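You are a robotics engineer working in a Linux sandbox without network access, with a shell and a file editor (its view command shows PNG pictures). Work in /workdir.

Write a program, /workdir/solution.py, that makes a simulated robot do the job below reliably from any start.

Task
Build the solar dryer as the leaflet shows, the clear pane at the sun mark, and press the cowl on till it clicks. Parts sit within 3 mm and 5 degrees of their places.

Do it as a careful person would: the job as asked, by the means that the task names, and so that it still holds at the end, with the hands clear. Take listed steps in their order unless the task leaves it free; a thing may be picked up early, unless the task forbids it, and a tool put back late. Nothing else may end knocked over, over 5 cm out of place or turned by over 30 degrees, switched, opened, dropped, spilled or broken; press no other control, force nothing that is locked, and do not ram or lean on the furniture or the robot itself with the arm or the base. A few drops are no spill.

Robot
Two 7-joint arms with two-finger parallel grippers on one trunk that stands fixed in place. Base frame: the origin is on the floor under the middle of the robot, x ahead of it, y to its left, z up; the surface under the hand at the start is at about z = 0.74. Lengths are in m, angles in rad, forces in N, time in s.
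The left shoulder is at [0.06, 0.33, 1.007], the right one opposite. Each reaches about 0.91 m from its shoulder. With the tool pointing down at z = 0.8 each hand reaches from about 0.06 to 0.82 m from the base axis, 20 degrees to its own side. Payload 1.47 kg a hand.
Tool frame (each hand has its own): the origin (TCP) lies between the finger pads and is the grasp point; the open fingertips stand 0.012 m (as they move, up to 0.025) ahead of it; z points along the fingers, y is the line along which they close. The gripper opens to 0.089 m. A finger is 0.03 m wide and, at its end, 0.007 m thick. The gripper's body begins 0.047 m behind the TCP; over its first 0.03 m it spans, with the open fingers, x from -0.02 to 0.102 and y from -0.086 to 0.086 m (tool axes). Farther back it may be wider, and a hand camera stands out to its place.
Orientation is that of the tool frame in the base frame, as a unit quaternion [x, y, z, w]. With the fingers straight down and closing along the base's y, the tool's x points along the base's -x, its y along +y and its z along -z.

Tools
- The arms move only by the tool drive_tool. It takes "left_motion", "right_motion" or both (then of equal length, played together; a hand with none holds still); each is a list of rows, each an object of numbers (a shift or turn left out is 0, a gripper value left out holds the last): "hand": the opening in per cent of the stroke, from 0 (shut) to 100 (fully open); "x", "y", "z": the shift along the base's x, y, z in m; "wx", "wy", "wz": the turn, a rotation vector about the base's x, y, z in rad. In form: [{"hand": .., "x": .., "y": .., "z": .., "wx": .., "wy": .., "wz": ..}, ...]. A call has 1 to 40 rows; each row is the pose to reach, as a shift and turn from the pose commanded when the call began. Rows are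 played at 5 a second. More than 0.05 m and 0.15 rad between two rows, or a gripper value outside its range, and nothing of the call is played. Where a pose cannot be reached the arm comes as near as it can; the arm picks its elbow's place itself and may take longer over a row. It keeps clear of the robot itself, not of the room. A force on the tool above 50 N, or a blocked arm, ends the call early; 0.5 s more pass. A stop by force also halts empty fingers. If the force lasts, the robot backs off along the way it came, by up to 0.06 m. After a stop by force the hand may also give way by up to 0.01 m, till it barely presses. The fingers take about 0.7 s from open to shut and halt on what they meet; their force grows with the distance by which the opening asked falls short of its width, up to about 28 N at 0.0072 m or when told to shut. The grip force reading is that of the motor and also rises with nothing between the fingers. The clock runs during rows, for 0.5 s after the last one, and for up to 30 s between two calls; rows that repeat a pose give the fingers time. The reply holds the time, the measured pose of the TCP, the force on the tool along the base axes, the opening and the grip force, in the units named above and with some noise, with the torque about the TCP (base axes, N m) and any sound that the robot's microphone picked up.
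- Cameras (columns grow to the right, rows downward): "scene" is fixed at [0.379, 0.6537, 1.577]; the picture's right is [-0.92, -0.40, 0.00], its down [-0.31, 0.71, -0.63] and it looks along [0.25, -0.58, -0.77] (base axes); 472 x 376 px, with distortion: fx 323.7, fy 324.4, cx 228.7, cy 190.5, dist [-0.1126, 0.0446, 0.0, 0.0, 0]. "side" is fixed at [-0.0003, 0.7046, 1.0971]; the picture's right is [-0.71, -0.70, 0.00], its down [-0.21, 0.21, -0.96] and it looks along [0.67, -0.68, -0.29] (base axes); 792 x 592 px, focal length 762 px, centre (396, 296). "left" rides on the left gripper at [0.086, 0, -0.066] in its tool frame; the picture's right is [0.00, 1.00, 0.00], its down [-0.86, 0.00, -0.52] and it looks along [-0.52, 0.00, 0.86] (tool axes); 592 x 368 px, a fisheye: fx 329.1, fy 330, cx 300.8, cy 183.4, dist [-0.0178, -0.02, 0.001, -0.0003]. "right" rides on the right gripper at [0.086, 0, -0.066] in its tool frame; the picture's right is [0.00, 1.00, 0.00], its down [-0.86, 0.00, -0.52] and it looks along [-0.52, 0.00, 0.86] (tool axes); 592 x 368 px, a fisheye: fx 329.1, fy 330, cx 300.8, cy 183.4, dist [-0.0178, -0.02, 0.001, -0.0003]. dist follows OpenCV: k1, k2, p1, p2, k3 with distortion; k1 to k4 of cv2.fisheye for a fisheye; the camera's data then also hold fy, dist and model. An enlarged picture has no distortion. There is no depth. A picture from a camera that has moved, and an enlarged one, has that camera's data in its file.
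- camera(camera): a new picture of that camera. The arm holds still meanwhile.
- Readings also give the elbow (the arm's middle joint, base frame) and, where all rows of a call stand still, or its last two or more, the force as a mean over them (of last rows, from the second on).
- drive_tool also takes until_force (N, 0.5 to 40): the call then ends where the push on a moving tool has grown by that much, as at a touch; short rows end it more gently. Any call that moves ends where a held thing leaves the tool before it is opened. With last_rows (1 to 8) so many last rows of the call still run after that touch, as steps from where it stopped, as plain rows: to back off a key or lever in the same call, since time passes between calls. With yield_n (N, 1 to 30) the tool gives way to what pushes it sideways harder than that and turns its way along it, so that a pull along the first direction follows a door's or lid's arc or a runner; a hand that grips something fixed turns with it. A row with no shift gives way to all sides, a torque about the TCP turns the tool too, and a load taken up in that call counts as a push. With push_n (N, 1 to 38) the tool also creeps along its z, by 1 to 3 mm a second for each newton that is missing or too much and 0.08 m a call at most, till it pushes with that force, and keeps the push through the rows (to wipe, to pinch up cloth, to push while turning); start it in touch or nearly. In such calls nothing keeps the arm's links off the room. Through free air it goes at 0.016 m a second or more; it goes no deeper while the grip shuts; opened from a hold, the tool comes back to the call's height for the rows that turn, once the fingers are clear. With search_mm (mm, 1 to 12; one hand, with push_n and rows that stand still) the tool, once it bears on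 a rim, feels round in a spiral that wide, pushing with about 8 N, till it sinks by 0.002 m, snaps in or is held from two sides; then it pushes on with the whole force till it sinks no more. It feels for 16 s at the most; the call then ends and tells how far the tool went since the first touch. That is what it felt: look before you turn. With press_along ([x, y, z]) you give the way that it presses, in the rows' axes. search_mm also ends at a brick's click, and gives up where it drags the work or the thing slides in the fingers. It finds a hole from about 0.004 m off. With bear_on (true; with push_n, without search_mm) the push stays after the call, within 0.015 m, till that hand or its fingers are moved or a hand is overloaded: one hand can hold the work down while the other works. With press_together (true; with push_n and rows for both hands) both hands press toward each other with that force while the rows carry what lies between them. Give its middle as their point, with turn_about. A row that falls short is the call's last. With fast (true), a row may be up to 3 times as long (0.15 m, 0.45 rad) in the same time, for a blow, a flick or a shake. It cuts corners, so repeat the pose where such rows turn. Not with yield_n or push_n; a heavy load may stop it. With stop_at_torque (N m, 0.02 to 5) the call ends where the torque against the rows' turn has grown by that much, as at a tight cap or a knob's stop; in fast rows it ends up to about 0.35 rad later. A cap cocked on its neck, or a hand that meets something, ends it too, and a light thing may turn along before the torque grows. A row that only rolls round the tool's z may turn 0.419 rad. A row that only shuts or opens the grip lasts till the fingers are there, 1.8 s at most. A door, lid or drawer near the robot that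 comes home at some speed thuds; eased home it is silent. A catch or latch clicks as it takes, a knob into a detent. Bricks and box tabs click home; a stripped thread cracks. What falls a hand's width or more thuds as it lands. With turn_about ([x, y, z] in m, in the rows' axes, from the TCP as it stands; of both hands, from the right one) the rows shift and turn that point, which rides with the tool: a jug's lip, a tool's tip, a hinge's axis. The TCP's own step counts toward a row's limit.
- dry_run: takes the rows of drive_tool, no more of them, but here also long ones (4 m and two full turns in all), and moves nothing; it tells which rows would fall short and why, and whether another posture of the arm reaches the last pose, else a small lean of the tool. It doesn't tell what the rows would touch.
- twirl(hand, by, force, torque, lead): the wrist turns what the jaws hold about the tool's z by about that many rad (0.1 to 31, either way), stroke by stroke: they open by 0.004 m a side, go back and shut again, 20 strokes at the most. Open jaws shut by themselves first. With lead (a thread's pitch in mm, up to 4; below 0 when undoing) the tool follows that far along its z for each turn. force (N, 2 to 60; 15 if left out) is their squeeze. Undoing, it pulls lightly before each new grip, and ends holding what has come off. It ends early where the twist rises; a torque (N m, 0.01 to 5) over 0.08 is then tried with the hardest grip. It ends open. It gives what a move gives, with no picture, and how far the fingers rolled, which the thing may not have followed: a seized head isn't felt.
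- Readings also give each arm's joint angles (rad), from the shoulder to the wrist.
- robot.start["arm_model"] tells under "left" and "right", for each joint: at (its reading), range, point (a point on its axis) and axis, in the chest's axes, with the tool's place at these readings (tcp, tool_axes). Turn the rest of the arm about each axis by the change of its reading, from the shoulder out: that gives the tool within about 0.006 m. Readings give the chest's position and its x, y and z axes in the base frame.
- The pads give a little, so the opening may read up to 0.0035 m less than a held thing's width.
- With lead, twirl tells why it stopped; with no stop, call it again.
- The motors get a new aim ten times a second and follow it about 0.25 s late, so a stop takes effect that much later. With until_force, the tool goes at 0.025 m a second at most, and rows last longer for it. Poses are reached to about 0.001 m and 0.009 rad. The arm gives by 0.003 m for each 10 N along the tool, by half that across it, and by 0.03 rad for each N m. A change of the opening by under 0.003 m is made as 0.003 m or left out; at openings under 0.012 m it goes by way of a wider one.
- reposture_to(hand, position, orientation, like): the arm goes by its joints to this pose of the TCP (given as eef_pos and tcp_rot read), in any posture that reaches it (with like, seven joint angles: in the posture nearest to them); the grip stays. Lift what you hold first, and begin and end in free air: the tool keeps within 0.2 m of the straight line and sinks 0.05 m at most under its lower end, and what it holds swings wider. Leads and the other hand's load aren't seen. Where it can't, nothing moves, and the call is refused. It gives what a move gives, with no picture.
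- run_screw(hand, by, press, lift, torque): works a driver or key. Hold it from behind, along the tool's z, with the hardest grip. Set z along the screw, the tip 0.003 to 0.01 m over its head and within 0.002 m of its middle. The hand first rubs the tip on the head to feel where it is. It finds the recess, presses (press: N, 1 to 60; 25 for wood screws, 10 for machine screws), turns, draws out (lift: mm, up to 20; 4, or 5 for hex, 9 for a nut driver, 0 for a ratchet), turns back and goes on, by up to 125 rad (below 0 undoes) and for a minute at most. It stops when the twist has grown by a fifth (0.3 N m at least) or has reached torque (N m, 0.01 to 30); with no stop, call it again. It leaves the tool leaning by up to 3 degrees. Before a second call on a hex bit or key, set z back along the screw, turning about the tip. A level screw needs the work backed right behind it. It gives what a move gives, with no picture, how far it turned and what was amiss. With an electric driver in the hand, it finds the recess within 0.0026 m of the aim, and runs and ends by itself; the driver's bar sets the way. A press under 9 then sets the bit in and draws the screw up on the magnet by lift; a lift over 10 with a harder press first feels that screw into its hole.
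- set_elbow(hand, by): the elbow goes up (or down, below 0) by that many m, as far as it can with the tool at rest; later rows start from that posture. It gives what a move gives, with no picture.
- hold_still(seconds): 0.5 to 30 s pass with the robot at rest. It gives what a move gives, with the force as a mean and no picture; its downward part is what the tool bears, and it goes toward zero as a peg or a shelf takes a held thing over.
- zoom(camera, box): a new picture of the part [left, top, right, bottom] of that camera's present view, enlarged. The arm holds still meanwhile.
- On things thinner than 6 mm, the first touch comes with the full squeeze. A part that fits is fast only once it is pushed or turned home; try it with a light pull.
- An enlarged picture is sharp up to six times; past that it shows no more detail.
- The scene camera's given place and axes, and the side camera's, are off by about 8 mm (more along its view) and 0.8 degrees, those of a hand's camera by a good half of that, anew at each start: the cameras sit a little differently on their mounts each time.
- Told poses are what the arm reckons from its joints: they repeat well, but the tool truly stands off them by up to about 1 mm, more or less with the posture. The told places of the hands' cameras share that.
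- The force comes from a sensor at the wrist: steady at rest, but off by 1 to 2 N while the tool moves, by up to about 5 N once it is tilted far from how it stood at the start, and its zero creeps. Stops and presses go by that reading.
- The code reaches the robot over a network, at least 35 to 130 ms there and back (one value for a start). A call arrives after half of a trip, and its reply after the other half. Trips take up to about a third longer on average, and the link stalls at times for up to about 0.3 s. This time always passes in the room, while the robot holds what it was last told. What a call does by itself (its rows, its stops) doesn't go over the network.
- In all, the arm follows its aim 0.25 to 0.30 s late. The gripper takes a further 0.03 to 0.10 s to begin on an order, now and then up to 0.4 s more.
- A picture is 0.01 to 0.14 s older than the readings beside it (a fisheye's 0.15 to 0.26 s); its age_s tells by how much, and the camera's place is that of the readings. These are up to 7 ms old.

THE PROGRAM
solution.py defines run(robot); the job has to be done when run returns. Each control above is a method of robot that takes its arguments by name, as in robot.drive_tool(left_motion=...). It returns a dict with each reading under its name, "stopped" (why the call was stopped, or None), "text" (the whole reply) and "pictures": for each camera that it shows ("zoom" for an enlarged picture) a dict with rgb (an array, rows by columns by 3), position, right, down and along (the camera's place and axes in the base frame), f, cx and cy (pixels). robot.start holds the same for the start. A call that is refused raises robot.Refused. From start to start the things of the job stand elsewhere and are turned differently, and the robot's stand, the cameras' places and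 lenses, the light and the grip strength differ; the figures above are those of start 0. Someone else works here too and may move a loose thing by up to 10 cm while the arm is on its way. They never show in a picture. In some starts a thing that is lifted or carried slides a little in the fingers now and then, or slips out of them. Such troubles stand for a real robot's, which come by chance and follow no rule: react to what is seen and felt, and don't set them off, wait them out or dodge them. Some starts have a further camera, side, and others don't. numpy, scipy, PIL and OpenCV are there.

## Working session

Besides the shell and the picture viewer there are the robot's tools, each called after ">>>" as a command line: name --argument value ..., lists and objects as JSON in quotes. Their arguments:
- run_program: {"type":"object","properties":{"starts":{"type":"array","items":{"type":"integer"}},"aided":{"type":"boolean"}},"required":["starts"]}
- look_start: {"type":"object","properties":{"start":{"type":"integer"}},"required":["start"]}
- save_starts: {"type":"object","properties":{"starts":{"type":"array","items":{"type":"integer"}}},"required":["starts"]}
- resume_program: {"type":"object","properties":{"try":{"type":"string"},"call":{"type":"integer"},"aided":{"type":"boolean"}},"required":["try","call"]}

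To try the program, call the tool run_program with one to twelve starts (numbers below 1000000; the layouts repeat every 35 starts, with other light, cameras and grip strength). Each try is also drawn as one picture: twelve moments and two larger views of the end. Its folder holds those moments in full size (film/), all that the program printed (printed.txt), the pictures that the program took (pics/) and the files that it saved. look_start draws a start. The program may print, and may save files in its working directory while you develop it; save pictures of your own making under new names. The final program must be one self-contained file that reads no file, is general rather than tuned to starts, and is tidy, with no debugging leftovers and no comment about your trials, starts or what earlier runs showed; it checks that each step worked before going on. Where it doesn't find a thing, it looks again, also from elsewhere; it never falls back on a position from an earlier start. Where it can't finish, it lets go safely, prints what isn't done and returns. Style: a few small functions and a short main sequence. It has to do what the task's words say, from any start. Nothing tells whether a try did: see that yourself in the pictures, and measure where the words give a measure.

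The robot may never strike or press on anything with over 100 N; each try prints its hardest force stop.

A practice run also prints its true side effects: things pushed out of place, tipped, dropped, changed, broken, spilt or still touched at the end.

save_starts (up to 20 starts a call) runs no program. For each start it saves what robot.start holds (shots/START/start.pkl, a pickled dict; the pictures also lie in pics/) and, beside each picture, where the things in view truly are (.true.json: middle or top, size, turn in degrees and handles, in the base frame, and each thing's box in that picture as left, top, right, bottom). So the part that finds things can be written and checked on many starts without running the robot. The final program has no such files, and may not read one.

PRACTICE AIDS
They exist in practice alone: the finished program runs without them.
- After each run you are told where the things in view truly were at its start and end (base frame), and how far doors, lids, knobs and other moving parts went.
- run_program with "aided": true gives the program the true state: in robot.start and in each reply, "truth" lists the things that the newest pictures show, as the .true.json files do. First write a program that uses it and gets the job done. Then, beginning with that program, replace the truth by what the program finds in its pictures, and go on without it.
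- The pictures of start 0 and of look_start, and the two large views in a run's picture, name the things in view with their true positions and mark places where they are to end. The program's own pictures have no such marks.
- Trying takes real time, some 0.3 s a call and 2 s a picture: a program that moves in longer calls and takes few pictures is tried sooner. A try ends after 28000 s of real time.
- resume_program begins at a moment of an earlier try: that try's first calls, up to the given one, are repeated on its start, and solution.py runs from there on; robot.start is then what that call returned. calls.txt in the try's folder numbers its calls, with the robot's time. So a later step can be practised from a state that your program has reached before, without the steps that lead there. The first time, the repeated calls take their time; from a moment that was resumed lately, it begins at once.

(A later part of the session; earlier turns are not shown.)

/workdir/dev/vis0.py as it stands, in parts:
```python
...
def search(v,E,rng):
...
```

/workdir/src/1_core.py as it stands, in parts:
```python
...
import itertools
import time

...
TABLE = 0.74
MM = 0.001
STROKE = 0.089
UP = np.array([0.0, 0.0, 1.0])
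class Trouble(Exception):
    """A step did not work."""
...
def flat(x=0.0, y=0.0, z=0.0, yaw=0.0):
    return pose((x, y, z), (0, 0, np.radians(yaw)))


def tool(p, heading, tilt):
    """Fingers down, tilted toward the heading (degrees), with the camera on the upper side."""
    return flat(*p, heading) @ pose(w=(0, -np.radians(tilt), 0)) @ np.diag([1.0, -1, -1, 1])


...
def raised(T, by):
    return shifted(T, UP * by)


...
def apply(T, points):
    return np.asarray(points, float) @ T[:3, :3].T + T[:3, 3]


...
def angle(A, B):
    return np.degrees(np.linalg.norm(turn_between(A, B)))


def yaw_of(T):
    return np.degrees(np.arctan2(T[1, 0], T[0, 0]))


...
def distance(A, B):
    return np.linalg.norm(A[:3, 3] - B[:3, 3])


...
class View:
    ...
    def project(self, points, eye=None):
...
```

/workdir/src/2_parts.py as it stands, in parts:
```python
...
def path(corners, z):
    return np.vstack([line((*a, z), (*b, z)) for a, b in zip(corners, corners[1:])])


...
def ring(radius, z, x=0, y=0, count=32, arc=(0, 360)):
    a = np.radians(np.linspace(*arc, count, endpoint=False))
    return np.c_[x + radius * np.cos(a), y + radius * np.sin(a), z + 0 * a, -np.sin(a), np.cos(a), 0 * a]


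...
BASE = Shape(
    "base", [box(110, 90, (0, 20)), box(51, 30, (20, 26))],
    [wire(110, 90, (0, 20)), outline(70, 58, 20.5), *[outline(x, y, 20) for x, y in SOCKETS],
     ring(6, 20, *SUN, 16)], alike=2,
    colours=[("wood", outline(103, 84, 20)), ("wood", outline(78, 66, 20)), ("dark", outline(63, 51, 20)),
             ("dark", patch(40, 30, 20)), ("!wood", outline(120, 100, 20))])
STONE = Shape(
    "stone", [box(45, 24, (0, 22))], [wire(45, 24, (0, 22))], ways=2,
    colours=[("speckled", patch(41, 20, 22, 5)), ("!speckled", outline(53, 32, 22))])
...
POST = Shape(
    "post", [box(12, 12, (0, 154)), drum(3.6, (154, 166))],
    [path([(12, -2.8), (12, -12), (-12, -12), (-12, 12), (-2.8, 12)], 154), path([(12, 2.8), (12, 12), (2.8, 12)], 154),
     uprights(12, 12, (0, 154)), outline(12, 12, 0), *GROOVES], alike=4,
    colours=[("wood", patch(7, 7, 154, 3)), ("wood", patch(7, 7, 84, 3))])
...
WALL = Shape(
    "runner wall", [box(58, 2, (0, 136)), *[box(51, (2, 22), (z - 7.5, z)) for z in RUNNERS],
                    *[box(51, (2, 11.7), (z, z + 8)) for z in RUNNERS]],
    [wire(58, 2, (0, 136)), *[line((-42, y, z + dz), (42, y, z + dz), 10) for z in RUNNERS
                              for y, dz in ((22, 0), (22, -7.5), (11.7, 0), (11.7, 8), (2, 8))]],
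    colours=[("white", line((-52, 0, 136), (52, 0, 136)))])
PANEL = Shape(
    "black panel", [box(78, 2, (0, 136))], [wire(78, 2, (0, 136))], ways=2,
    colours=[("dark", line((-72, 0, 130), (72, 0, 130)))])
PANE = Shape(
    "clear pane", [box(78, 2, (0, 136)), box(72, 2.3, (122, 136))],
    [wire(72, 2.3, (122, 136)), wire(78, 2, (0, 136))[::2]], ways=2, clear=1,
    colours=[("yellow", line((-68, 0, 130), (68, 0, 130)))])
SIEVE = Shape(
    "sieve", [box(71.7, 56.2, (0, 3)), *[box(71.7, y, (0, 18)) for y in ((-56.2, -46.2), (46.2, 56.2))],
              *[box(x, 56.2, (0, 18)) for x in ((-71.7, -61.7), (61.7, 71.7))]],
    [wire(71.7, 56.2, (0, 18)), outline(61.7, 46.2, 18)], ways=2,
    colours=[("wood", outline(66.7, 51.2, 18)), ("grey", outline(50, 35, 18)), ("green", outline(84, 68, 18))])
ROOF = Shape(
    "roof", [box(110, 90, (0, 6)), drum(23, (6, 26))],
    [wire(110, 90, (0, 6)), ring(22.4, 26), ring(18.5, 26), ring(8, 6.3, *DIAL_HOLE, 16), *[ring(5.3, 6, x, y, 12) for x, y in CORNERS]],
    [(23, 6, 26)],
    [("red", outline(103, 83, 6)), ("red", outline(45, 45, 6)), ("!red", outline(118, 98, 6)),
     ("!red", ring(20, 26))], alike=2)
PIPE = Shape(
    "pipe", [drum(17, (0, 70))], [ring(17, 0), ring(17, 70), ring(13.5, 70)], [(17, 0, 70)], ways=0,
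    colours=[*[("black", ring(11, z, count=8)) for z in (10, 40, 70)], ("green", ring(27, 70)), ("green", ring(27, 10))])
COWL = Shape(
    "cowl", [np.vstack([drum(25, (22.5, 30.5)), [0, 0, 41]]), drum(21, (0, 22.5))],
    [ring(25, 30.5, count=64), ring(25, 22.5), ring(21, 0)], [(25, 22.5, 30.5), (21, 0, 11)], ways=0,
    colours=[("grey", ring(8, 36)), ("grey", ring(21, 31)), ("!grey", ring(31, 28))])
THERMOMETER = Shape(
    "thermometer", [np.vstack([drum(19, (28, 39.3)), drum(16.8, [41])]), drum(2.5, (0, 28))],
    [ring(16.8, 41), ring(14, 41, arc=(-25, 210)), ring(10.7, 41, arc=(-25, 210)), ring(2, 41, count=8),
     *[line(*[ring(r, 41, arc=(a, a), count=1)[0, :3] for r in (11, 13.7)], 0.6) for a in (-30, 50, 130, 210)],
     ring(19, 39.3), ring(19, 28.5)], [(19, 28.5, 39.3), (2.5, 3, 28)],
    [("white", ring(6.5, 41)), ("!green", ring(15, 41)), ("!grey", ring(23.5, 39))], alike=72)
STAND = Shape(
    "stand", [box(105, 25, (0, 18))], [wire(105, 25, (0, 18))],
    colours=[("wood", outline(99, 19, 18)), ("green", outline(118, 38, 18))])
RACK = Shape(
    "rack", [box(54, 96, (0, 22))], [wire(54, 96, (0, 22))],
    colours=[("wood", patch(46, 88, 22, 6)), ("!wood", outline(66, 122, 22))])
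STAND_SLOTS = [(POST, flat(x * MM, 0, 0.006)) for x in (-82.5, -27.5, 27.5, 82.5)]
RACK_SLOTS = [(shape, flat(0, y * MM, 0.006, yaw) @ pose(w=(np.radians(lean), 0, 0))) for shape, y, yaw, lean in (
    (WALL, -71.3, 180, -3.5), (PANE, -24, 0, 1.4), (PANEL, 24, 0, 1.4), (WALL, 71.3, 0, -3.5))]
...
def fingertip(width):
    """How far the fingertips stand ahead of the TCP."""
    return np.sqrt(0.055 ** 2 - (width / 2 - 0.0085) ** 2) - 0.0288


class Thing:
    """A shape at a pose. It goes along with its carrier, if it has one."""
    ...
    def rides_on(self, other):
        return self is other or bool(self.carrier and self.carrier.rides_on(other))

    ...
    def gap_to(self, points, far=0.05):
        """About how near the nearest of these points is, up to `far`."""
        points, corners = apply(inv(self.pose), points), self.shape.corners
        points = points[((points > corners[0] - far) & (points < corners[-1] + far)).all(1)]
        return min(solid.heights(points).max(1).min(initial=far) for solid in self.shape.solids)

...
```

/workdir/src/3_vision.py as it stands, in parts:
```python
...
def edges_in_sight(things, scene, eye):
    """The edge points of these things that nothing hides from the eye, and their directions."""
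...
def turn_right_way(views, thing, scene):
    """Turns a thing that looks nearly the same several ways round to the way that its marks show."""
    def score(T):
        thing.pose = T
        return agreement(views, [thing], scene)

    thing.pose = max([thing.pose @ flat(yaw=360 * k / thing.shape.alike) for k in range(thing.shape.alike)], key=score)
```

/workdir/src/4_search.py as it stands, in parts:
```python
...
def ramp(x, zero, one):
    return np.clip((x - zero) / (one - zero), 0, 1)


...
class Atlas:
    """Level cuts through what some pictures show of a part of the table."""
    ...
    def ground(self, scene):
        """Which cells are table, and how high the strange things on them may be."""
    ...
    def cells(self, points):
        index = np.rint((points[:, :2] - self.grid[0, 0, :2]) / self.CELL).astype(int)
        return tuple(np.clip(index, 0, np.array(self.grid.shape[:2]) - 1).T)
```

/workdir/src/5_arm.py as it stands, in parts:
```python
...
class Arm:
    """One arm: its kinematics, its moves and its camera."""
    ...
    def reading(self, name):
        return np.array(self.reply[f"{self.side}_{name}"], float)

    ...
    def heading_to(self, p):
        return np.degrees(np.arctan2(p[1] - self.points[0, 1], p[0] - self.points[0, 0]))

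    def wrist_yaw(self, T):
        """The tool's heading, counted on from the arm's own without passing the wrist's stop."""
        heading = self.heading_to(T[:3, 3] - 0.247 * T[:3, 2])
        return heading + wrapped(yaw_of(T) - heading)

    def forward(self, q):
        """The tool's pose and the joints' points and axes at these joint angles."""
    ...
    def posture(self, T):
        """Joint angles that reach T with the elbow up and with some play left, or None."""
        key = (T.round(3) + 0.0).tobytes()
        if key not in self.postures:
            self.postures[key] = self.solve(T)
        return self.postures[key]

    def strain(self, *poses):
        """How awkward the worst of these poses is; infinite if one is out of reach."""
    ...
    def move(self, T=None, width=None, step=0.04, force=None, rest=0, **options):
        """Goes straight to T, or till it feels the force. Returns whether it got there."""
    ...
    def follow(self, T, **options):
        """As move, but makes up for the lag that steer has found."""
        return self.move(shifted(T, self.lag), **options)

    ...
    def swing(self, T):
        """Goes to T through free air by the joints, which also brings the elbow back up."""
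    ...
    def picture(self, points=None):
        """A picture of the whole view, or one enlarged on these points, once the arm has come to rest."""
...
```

View /workdir/dev/m.png

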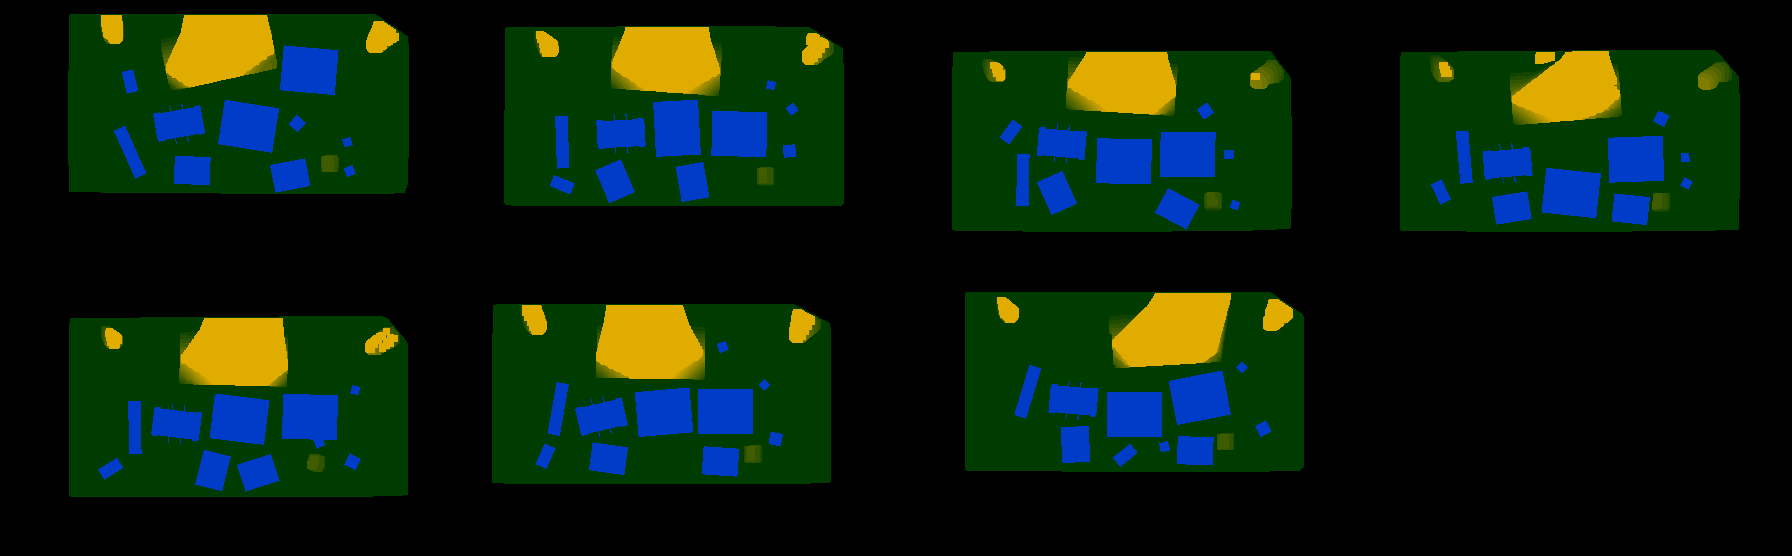

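```bash
cd /workdir && cat > dev/ed.py <<'E'
def edit(f,*pairs):
    f='/workdir/src/'+f if '/' not in f else f
    s=open(f).read()
    for a,b in zip(pairs[::2],pairs[1::2]):
        assert s.count(a)==1,(f,s.count(a),a)
        s=s.replace(a,b)
    open(f,'w').write(s)
def between(f,a,b,new):
    f='/workdir/src/'+f if '/' not in f else f
    s=open(f).read(); assert s.count(a)==1,(a,s.count(a)); i=s.index(a); j=s.index(b,i+1) if b else len(s)
    open(f,'w').write(s[:i]+new+s[j:])
E
python - <<'E'
import sys; sys.path.insert(0,'dev')
from ed import *
edit('2_parts.py','("!grey", ring(23.5, 39))], alike=72)','("!grey", ring(23.5, 39)), ("green", ring(28, 30))],\n    alike=72)')
E
cat > src/6_bench.py <<'E'


# ---------------------------------------------------------------- what is where

class Bench:
    """The two arms and what is known of the table."""

    def __init__(self, robot):
        self.arms, self.things = [Arm(robot, "left"), Arm(robot, "right")], []
        self.atlas = self.table = self.heights = None

    def other(self, arm):
        return self.arms[arm is self.arms[0]]

    def all(self, shape):
        return [thing for thing in self.things if thing.shape is shape]

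    @property
    def base(self):
        return self.all(BASE)[0]

    def look(self, arm, points=None):
        view = arm.picture(points)
        view.hands = [each.hand() for each in self.arms]
        return view

    def gap(self, thing, ignore=()):
        """How near a thing comes to the table, to the strange things and to the known ones."""
        points = apply(thing.pose, thing.shape.points)
        heights = self.heights[self.atlas.cells(points)]
        over = points[:, 2] - TABLE - heights
        gaps = [thing.gap(other) for other in self.things if other not in ignore]
        return min(*gaps, over[heights > 0].min(initial=0.05), 0.05 if over.min() > -0.002 else over.min())

    def arm_gap(self, arm, q, ignore=()):
        """How near the arm's links come to any thing and to the other arm."""
        limbs, other = arm.limbs(q), self.other(arm)
        apart = np.linalg.norm(limbs[:, None] - other.limbs(other.reading("joint angles")), axis=2).min() - 0.14
        over = (limbs[:, 2] - TABLE - self.heights[self.atlas.cells(limbs)]).min()
        return min(apart, min(over, *[t.gap_to(limbs, 0.11) for t in self.things if t not in ignore]) - 0.06)


ON_TABLE, ROUGHLY = (6, 6, 0, 0, 0, 5), (14, 14, 0, 0, 0, 9)


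def level(T):
    return flat(T[0, 3], T[1, 3], TABLE, yaw_of(T))


def spot(bench, atlas, thing, guesses=(), count=3):
    """Puts the thing, with its riders, at the likeliest of the places that the atlas offers. Returns the score."""
    found = []
    for colour_score, T in [*guesses, *atlas.search(thing, bench.things, count)]:
        thing.pose = T
        found.append((colour_score * fit(atlas.views, thing, bench.things, ROUGHLY, riders=True), thing.pose))
    score, thing.pose = max(found, key=lambda each: each[0])
    return score


def survey(bench):
    """Pictures of the whole table from both hands."""
    views = []
    for arm in bench.arms:
        for x, y, tilt in ((0.45, 0.12, 35), (0.58, 0.3, 48), (0.45, 0.45, 35)):
            fly(bench, arm, tool((x, y * arm.sign, 1.15), 0, tilt))
            views.append(bench.look(arm))
        park(bench, arm)
    return views


def take_stock(bench, views):
    """Finds every part, and what else stands on the table."""
    bench.atlas = Atlas(views)
    for shape, slots in ((ROOF, ()), (RACK, RACK_SLOTS), (STAND, STAND_SLOTS), (SIEVE, ()), (SIEVE, ()),
                         (STONE, ()), (COWL, ()), (PIPE, ()), (THERMOMETER, ())):
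        thing = Thing(shape)
        bench.things += [thing, *[Thing(part, local, thing) for part, local in slots]]
        spot(bench, bench.atlas, thing)
    bench.table, bench.heights = bench.atlas.ground(bench.things)


def calibrate(bench, arm):
    """Finds how the arm's camera sits on its mount, from the base seen from several sides."""
    base, seen = bench.base, []
    first, heading = base.pose, arm.heading_to(base.pose[:3, 3])
    for x, y, z, turn, tilt in ((-0.1, 0, 0.26, 0, 35), (-0.12, 0.1, 0.29, -10, 40), (-0.03, 0.06, 0.28, -70, 31),
                                (-0.02, 0, 0.28, 0, 15), (-0.03, -0.06, 0.28, 70, 31), (-0.12, -0.1, 0.29, 10, 40)):
        poses = [flat(*first[:3, 3], heading) @ tool((x - back, y, z), turn, tilt) for back in np.arange(0, 0.2, 0.02)]
        fly(bench, arm, next((T for T in poses if arm.strain(T) < 1), poses[-1]))
        view = bench.look(arm, apply(first, BASE.corners * 1.15))
        fit([view], base, bench.things, (20, 20, 12, 0.5, 0.5, 4))
        if fit([view], base, bench.things, (3, 3, 3, 2, 2, 1)) > 0.55:
            seen.append((view, view.project(base.corners)))
        base.pose = first
    park(bench, arm)
    if len(seen) < 4:
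        return False

    def misses(x):
        corners = apply(first @ flat(x[6], x[7], 0, x[8]), BASE.corners)
        return np.concatenate([x[:6] * 100] + [(view.project(corners, view.told @ pose(x[:3], x[3:6])) - uv).ravel()
                                               for view, uv in seen])

    x = least_squares(misses, np.zeros(9), loss="soft_l1", x_scale="jac").x
    arm.eye_error, base.pose = pose(x[:3], x[3:6]), first @ flat(x[6], x[7], 0, x[8])
    turn_right_way([view for view, _ in seen], base, bench.things)
    return True


def get_bearings(bench):
    """Finds the base, calibrates both cameras on it, and finds the parts."""
    for arm in bench.arms:
        park(bench, arm)
    bench.things = [Thing(BASE)]
    for _ in range(3):
        views = survey(bench)
        if spot(bench, Atlas(views), bench.base) > 0.2 and all(calibrate(bench, arm) for arm in bench.arms):
            return take_stock(bench, views)
    raise Trouble("the base was not found")


def sight(bench, arm, thing):
    """Looks for the thing around its last known place, from where the arm is. Returns whether it is there."""
    root = thing.root
    last = level(root.pose)
    atlas = Atlas([bench.look(arm)], *[(c - 0.13, c + 0.13) for c in last[:2, 3]])
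    if spot(bench, atlas, root, count=2) < 0.15:
        root.pose = last
        return False
    if root.shape.ways != 1 or root.shape.alike > 1 or root.shape in (STAND, RACK):
        step = 180 if root.shape not in (PIPE, COWL, THERMOMETER) else 1
        root.pose = root.pose @ flat(yaw=step * round((yaw_of(last) - yaw_of(root.pose)) / step))
    return inspect(bench, arm, thing)


def inspect(bench, arm, thing):
    """Measures the thing's pose in an enlarged picture. Returns whether it is there."""
    root = thing.root
    views = [bench.look(arm, np.vstack([thing.corners + d for d in ([0.008, 0.008, 0], [-0.008, -0.008, 0])]))]
    score = fit(views, root, bench.things, ON_TABLE, riders=True)
    for rider in bench.all(POST) if thing.shape is POST else [thing]:
        if rider.rides_on(root) and rider.shape.alike > 1:
            turn_right_way(views, rider, bench.things)
    if thing is not root or thing.shape.alike > 1:
        score = fit(views, thing, bench.things, (2, 2, 0, 0, 0, 4) if thing is root else (3, 2, 0.5, 1.5, 0.5, 1.5))
    return score > 0.4
E
cat > src/7_plan.py <<'E'


# ---------------------------------------------------------------- choosing grips and ways

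def grips(width, tip, play, spots):
    """Tool poses in a part's frame that pinch it at these (x, y, heading) with the fingertips down at `tip` (mm)."""
    found = []
    for (x, y, heading), tilt in itertools.product(spots, (0, 10, 18, 26, 34, 42, 50)):
        z = tip + 16 * np.sin(np.radians(tilt)) + 8 * np.cos(np.radians(tilt))
        T = tool(np.array([x, y, z]) * MM, heading, tilt) @ flat(z=0.008 - fingertip(width * MM))
        found.append((T, ((tilt - 15) / 50) ** 2))
    return SimpleNamespace(width=width * MM, opening=(width + play) * MM, poses=found)


def around(step):
    return [(0, 0, heading) for heading in range(0, 360, step)]


GRIPS = {
    BASE: grips(60, 21.2, 20, around(180)), STONE: grips(48, 8, 20, around(180)), POST: grips(24, 126, 14, around(90)),
    WALL: grips(4, 112, 22, around(180)), PANEL: grips(4, 112, 22, around(180)), PANE: grips(4.6, 116, 22, around(180)),
    SIEVE: grips(10, 5, 18, [(x * turn, y, 90 - 90 * turn) for y in (-51.2, 51.2) for turn in (1, -1) for x in (0, 15)]),
    ROOF: grips(46, 8, 20, around(15)), PIPE: grips(34, 42, 20, around(20)), COWL: grips(50, 14, 20, around(20)),
    THERMOMETER: grips(38, 29.5, 20, around(15))}


class Seat:
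    """Where a part belongs: its pose on a carrier, how deep it goes in, and the parts that guide it."""

    def __init__(self, name, shape, carrier, local, depth=0, guides=(), way=None):
        self.name, self.shape, self.carrier, self.local = name, shape, carrier, local
        self.depth, self.guides, self.part = depth * MM, guides, None
        self.way = [UP * (self.depth + 0.015)] if way is None else way

    @property
    def pose(self):
        return self.carrier.pose @ self.local if self.carrier else self.local

    def turns(self):
        ways = self.shape.ways or 18
        return [flat(yaw=360 * k / ways) for k in range(ways)]

    def stations(self, turn):
        """The part's poses on its way in, the seated one last."""
        return [self.pose @ flat(*offset) @ turn for offset in [*self.way, (0, 0, 0)]]


def crowding(bench, plan, rest):
    """The cost of the tight places in a plan; infinite if the hand or the arm would touch something."""
    arm, thing, grip = plan.arm, plan.thing, GRIPS[plan.thing.shape]
    pick, *stations = [T @ plan.grasp for T in (thing.pose, *rest)]
    poses = [(pick, grip.opening), (raised(pick, 0.04), grip.opening), (raised(pick, 0.1), grip.opening),
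             (stations[-1], grip.width + 0.012), (raised(stations[0], 0.05), grip.width), (stations[0], grip.width)]
    cost = 0.0
    for T, width in poses:
        gap = min(bench.gap(arm.hand(T, width), [thing, plan.seat.carrier] if thing.shape is STONE else [thing]),
                  bench.arm_gap(arm, arm.posture(T)) if arm.posture(T) is not None else 0.05)
        if gap < 0.001:
            return np.inf
        cost = max(cost, ramp(gap, 0.012, 0.0))
    return cost


def choose(bench, things, seat):
    """The best way to bring one of these things to the seat, or None."""
    plans = []
    for arm, thing, turn in itertools.product(bench.arms, things, seat.turns()):
        stations = seat.stations(turn)
        lift = 0.03 if thing.shape is BASE else 0.05 if thing.shape is STONE else max(0.1, thing.shape.height)
        for grasp, cost in GRIPS[thing.shape].poses:
            pick, put = thing.pose @ grasp, stations[-1] @ grasp
            cost += (arm.strain(pick, raised(pick, lift)) + abs(arm.wrist_yaw(put) - arm.wrist_yaw(pick)) / 900
                     + 0.15 * (distance(raised(arm.pose, pick[2, 3] - arm.pose[2, 3]), pick) > 0.1
                               or angle(arm.pose, pick) > 13))
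            if cost < np.inf:
                cost += arm.strain(put, stations[0] @ grasp, raised(stations[0] @ grasp, 0.03))
                plans.append(SimpleNamespace(arm=arm, thing=thing, seat=seat, turn=turn, grasp=grasp, cost=cost))
    best = None
    for plan in sorted(plans, key=lambda plan: plan.cost):
        if plan.cost >= (best.cost if best else 4):
            break
        plan.cost += crowding(bench, plan, seat.stations(plan.turn))
        if plan.cost < (best.cost if best else 4):
            best = plan
    return best


def lifted(arm, T, z):
    """T raised toward the height z as far as the arm reaches."""
    poses = [raised(T, by) for by in np.linspace(max(0, z - T[2, 3]), 0, 6)]
    return next((P for P in poses if arm.posture(P) is not None), T)


def roomiest(ways, room, enough):
    """The first of the ways that has room enough, or else the one with the most."""
    tried = []
    for way in ways:
        tried.append((room(way), way))
        if tried[-1][0] >= enough:
            break
    return max(tried, key=lambda each: each[0])[1]


def fly(bench, arm, goal, width=STROKE):
    """Takes the empty hand to the goal, over whatever is in the way."""
    def room(way):
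        postures = [arm.posture(T) for T in way]
        if bench.heights is None or any(q is None for q in postures):
            return 0.0
        return min(min(bench.gap(arm.hand(arm.forward(q)[0], width)), bench.arm_gap(arm, q))
                   for q in np.linspace(*postures, 14))

    ways = ((lifted(arm, arm.aim, z), lifted(arm, goal, z)) for z in np.arange(0.98, 1.23, 0.04))
    start, end = roomiest(ways, room, 0.04)
    if distance(start, arm.aim) > 0.002 or abs(arm.width - width) > 0.01:
        arm.move(start)
        arm.move(width=width, rest=2) if abs(arm.width - width) > 0.01 else None
    if not (arm.swing(end) and (distance(end, goal) < 0.001 or arm.move(goal))):
        raise Trouble(f"the {arm.side} arm did not get through")


def park(bench, arm):
    home = tool((0.35, 0.52 * arm.sign, 1.15), 0, 25)
    if distance(arm.aim, home) > 0.01:
        fly(bench, arm, home)


def route(arm, start, end):
    """Tool poses along a straight way, turned the way round that the wrist can follow."""
    yaw = arm.wrist_yaw(end) - arm.wrist_yaw(start)
    count = int(max(distance(start, end) / 0.025, abs(yaw) / 7)) + 1
    poses = []
    for part in np.linspace(0, 1, count + 1):
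        T = flat(yaw=yaw * part) @ between(start, flat(yaw=-yaw) @ end, part)
        T[:3, 3] = start[:3, 3] + (end[:3, 3] - start[:3, 3]) * part
        poses.append(T)
    return poses


def carrying_way(bench, arm, thing, goal):
    """The lowest way for the hand and the held thing to above the goal that clears everything."""
    load = [t for t in bench.things if t.rides_on(thing)]

    def room(way):
        return min(min(bench.gap(Thing(thing.shape, T @ thing.local), load), bench.gap(arm.hand(T), load),
                       0.05 if arm.posture(T) is not None else 0.0) for T in way)

    ways = (route(arm, lifted(arm, arm.aim, z), lifted(arm, goal, max(z, goal[2, 3])))
            for z in arm.aim[2, 3] + np.arange(0.025, 0.33, 0.025))
    return roomiest(ways, room, 0.018)


def lookout(bench, arm, thing, middle, side):
    """A pose from which the arm's camera sees the thing well, as far as may be along `side`."""
    options = []
    for azimuth, polar, under in itertools.product(range(0, 360, 20), (30, 42, 54), (False, True)):
        toward = flat(yaw=azimuth)[:3, :3] @ [np.sin(np.radians(polar)), 0, np.cos(np.radians(polar))]
        T = tool((0, 0, 0), azimuth, 25 - polar) if under else tool((0, 0, 0), azimuth + 180, polar + 25)
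        T[:3, 3] = middle + 0.33 * toward - T[:3, :3] @ arm.mount[:3, 3]
        options.append((arm.strain(T) + 1.5 * (1 - abs(toward @ side)), T))
    best, worker = (np.inf, None), bench.other(arm)
    for cost, T in sorted(options, key=lambda each: each[0]):
        if cost >= best[0]:
            break
        hand, eye = arm.hand(T), (T @ arm.mount)[:3, 3]
        if min(bench.gap(hand), bench.arm_gap(arm, arm.posture(T)),
               *[hand.gap(worker.hand(raised(worker.pose, dz), STROKE)) for dz in (-0.14, -0.07, 0, 0.07)]) > 0.04:
            in_sight = [len(edges_in_sight([thing], scene, eye)[0]) for scene in ([*bench.things, worker.hand()], [])]
            best = min(best, (cost + 2 * (1 - in_sight[0] / in_sight[1]), T), key=lambda each: each[0])
    return best[1]
E
sed -i 's/^import time$/import time\nfrom types import SimpleNamespace/' src/1_core.py
```

```text
(no output)
```

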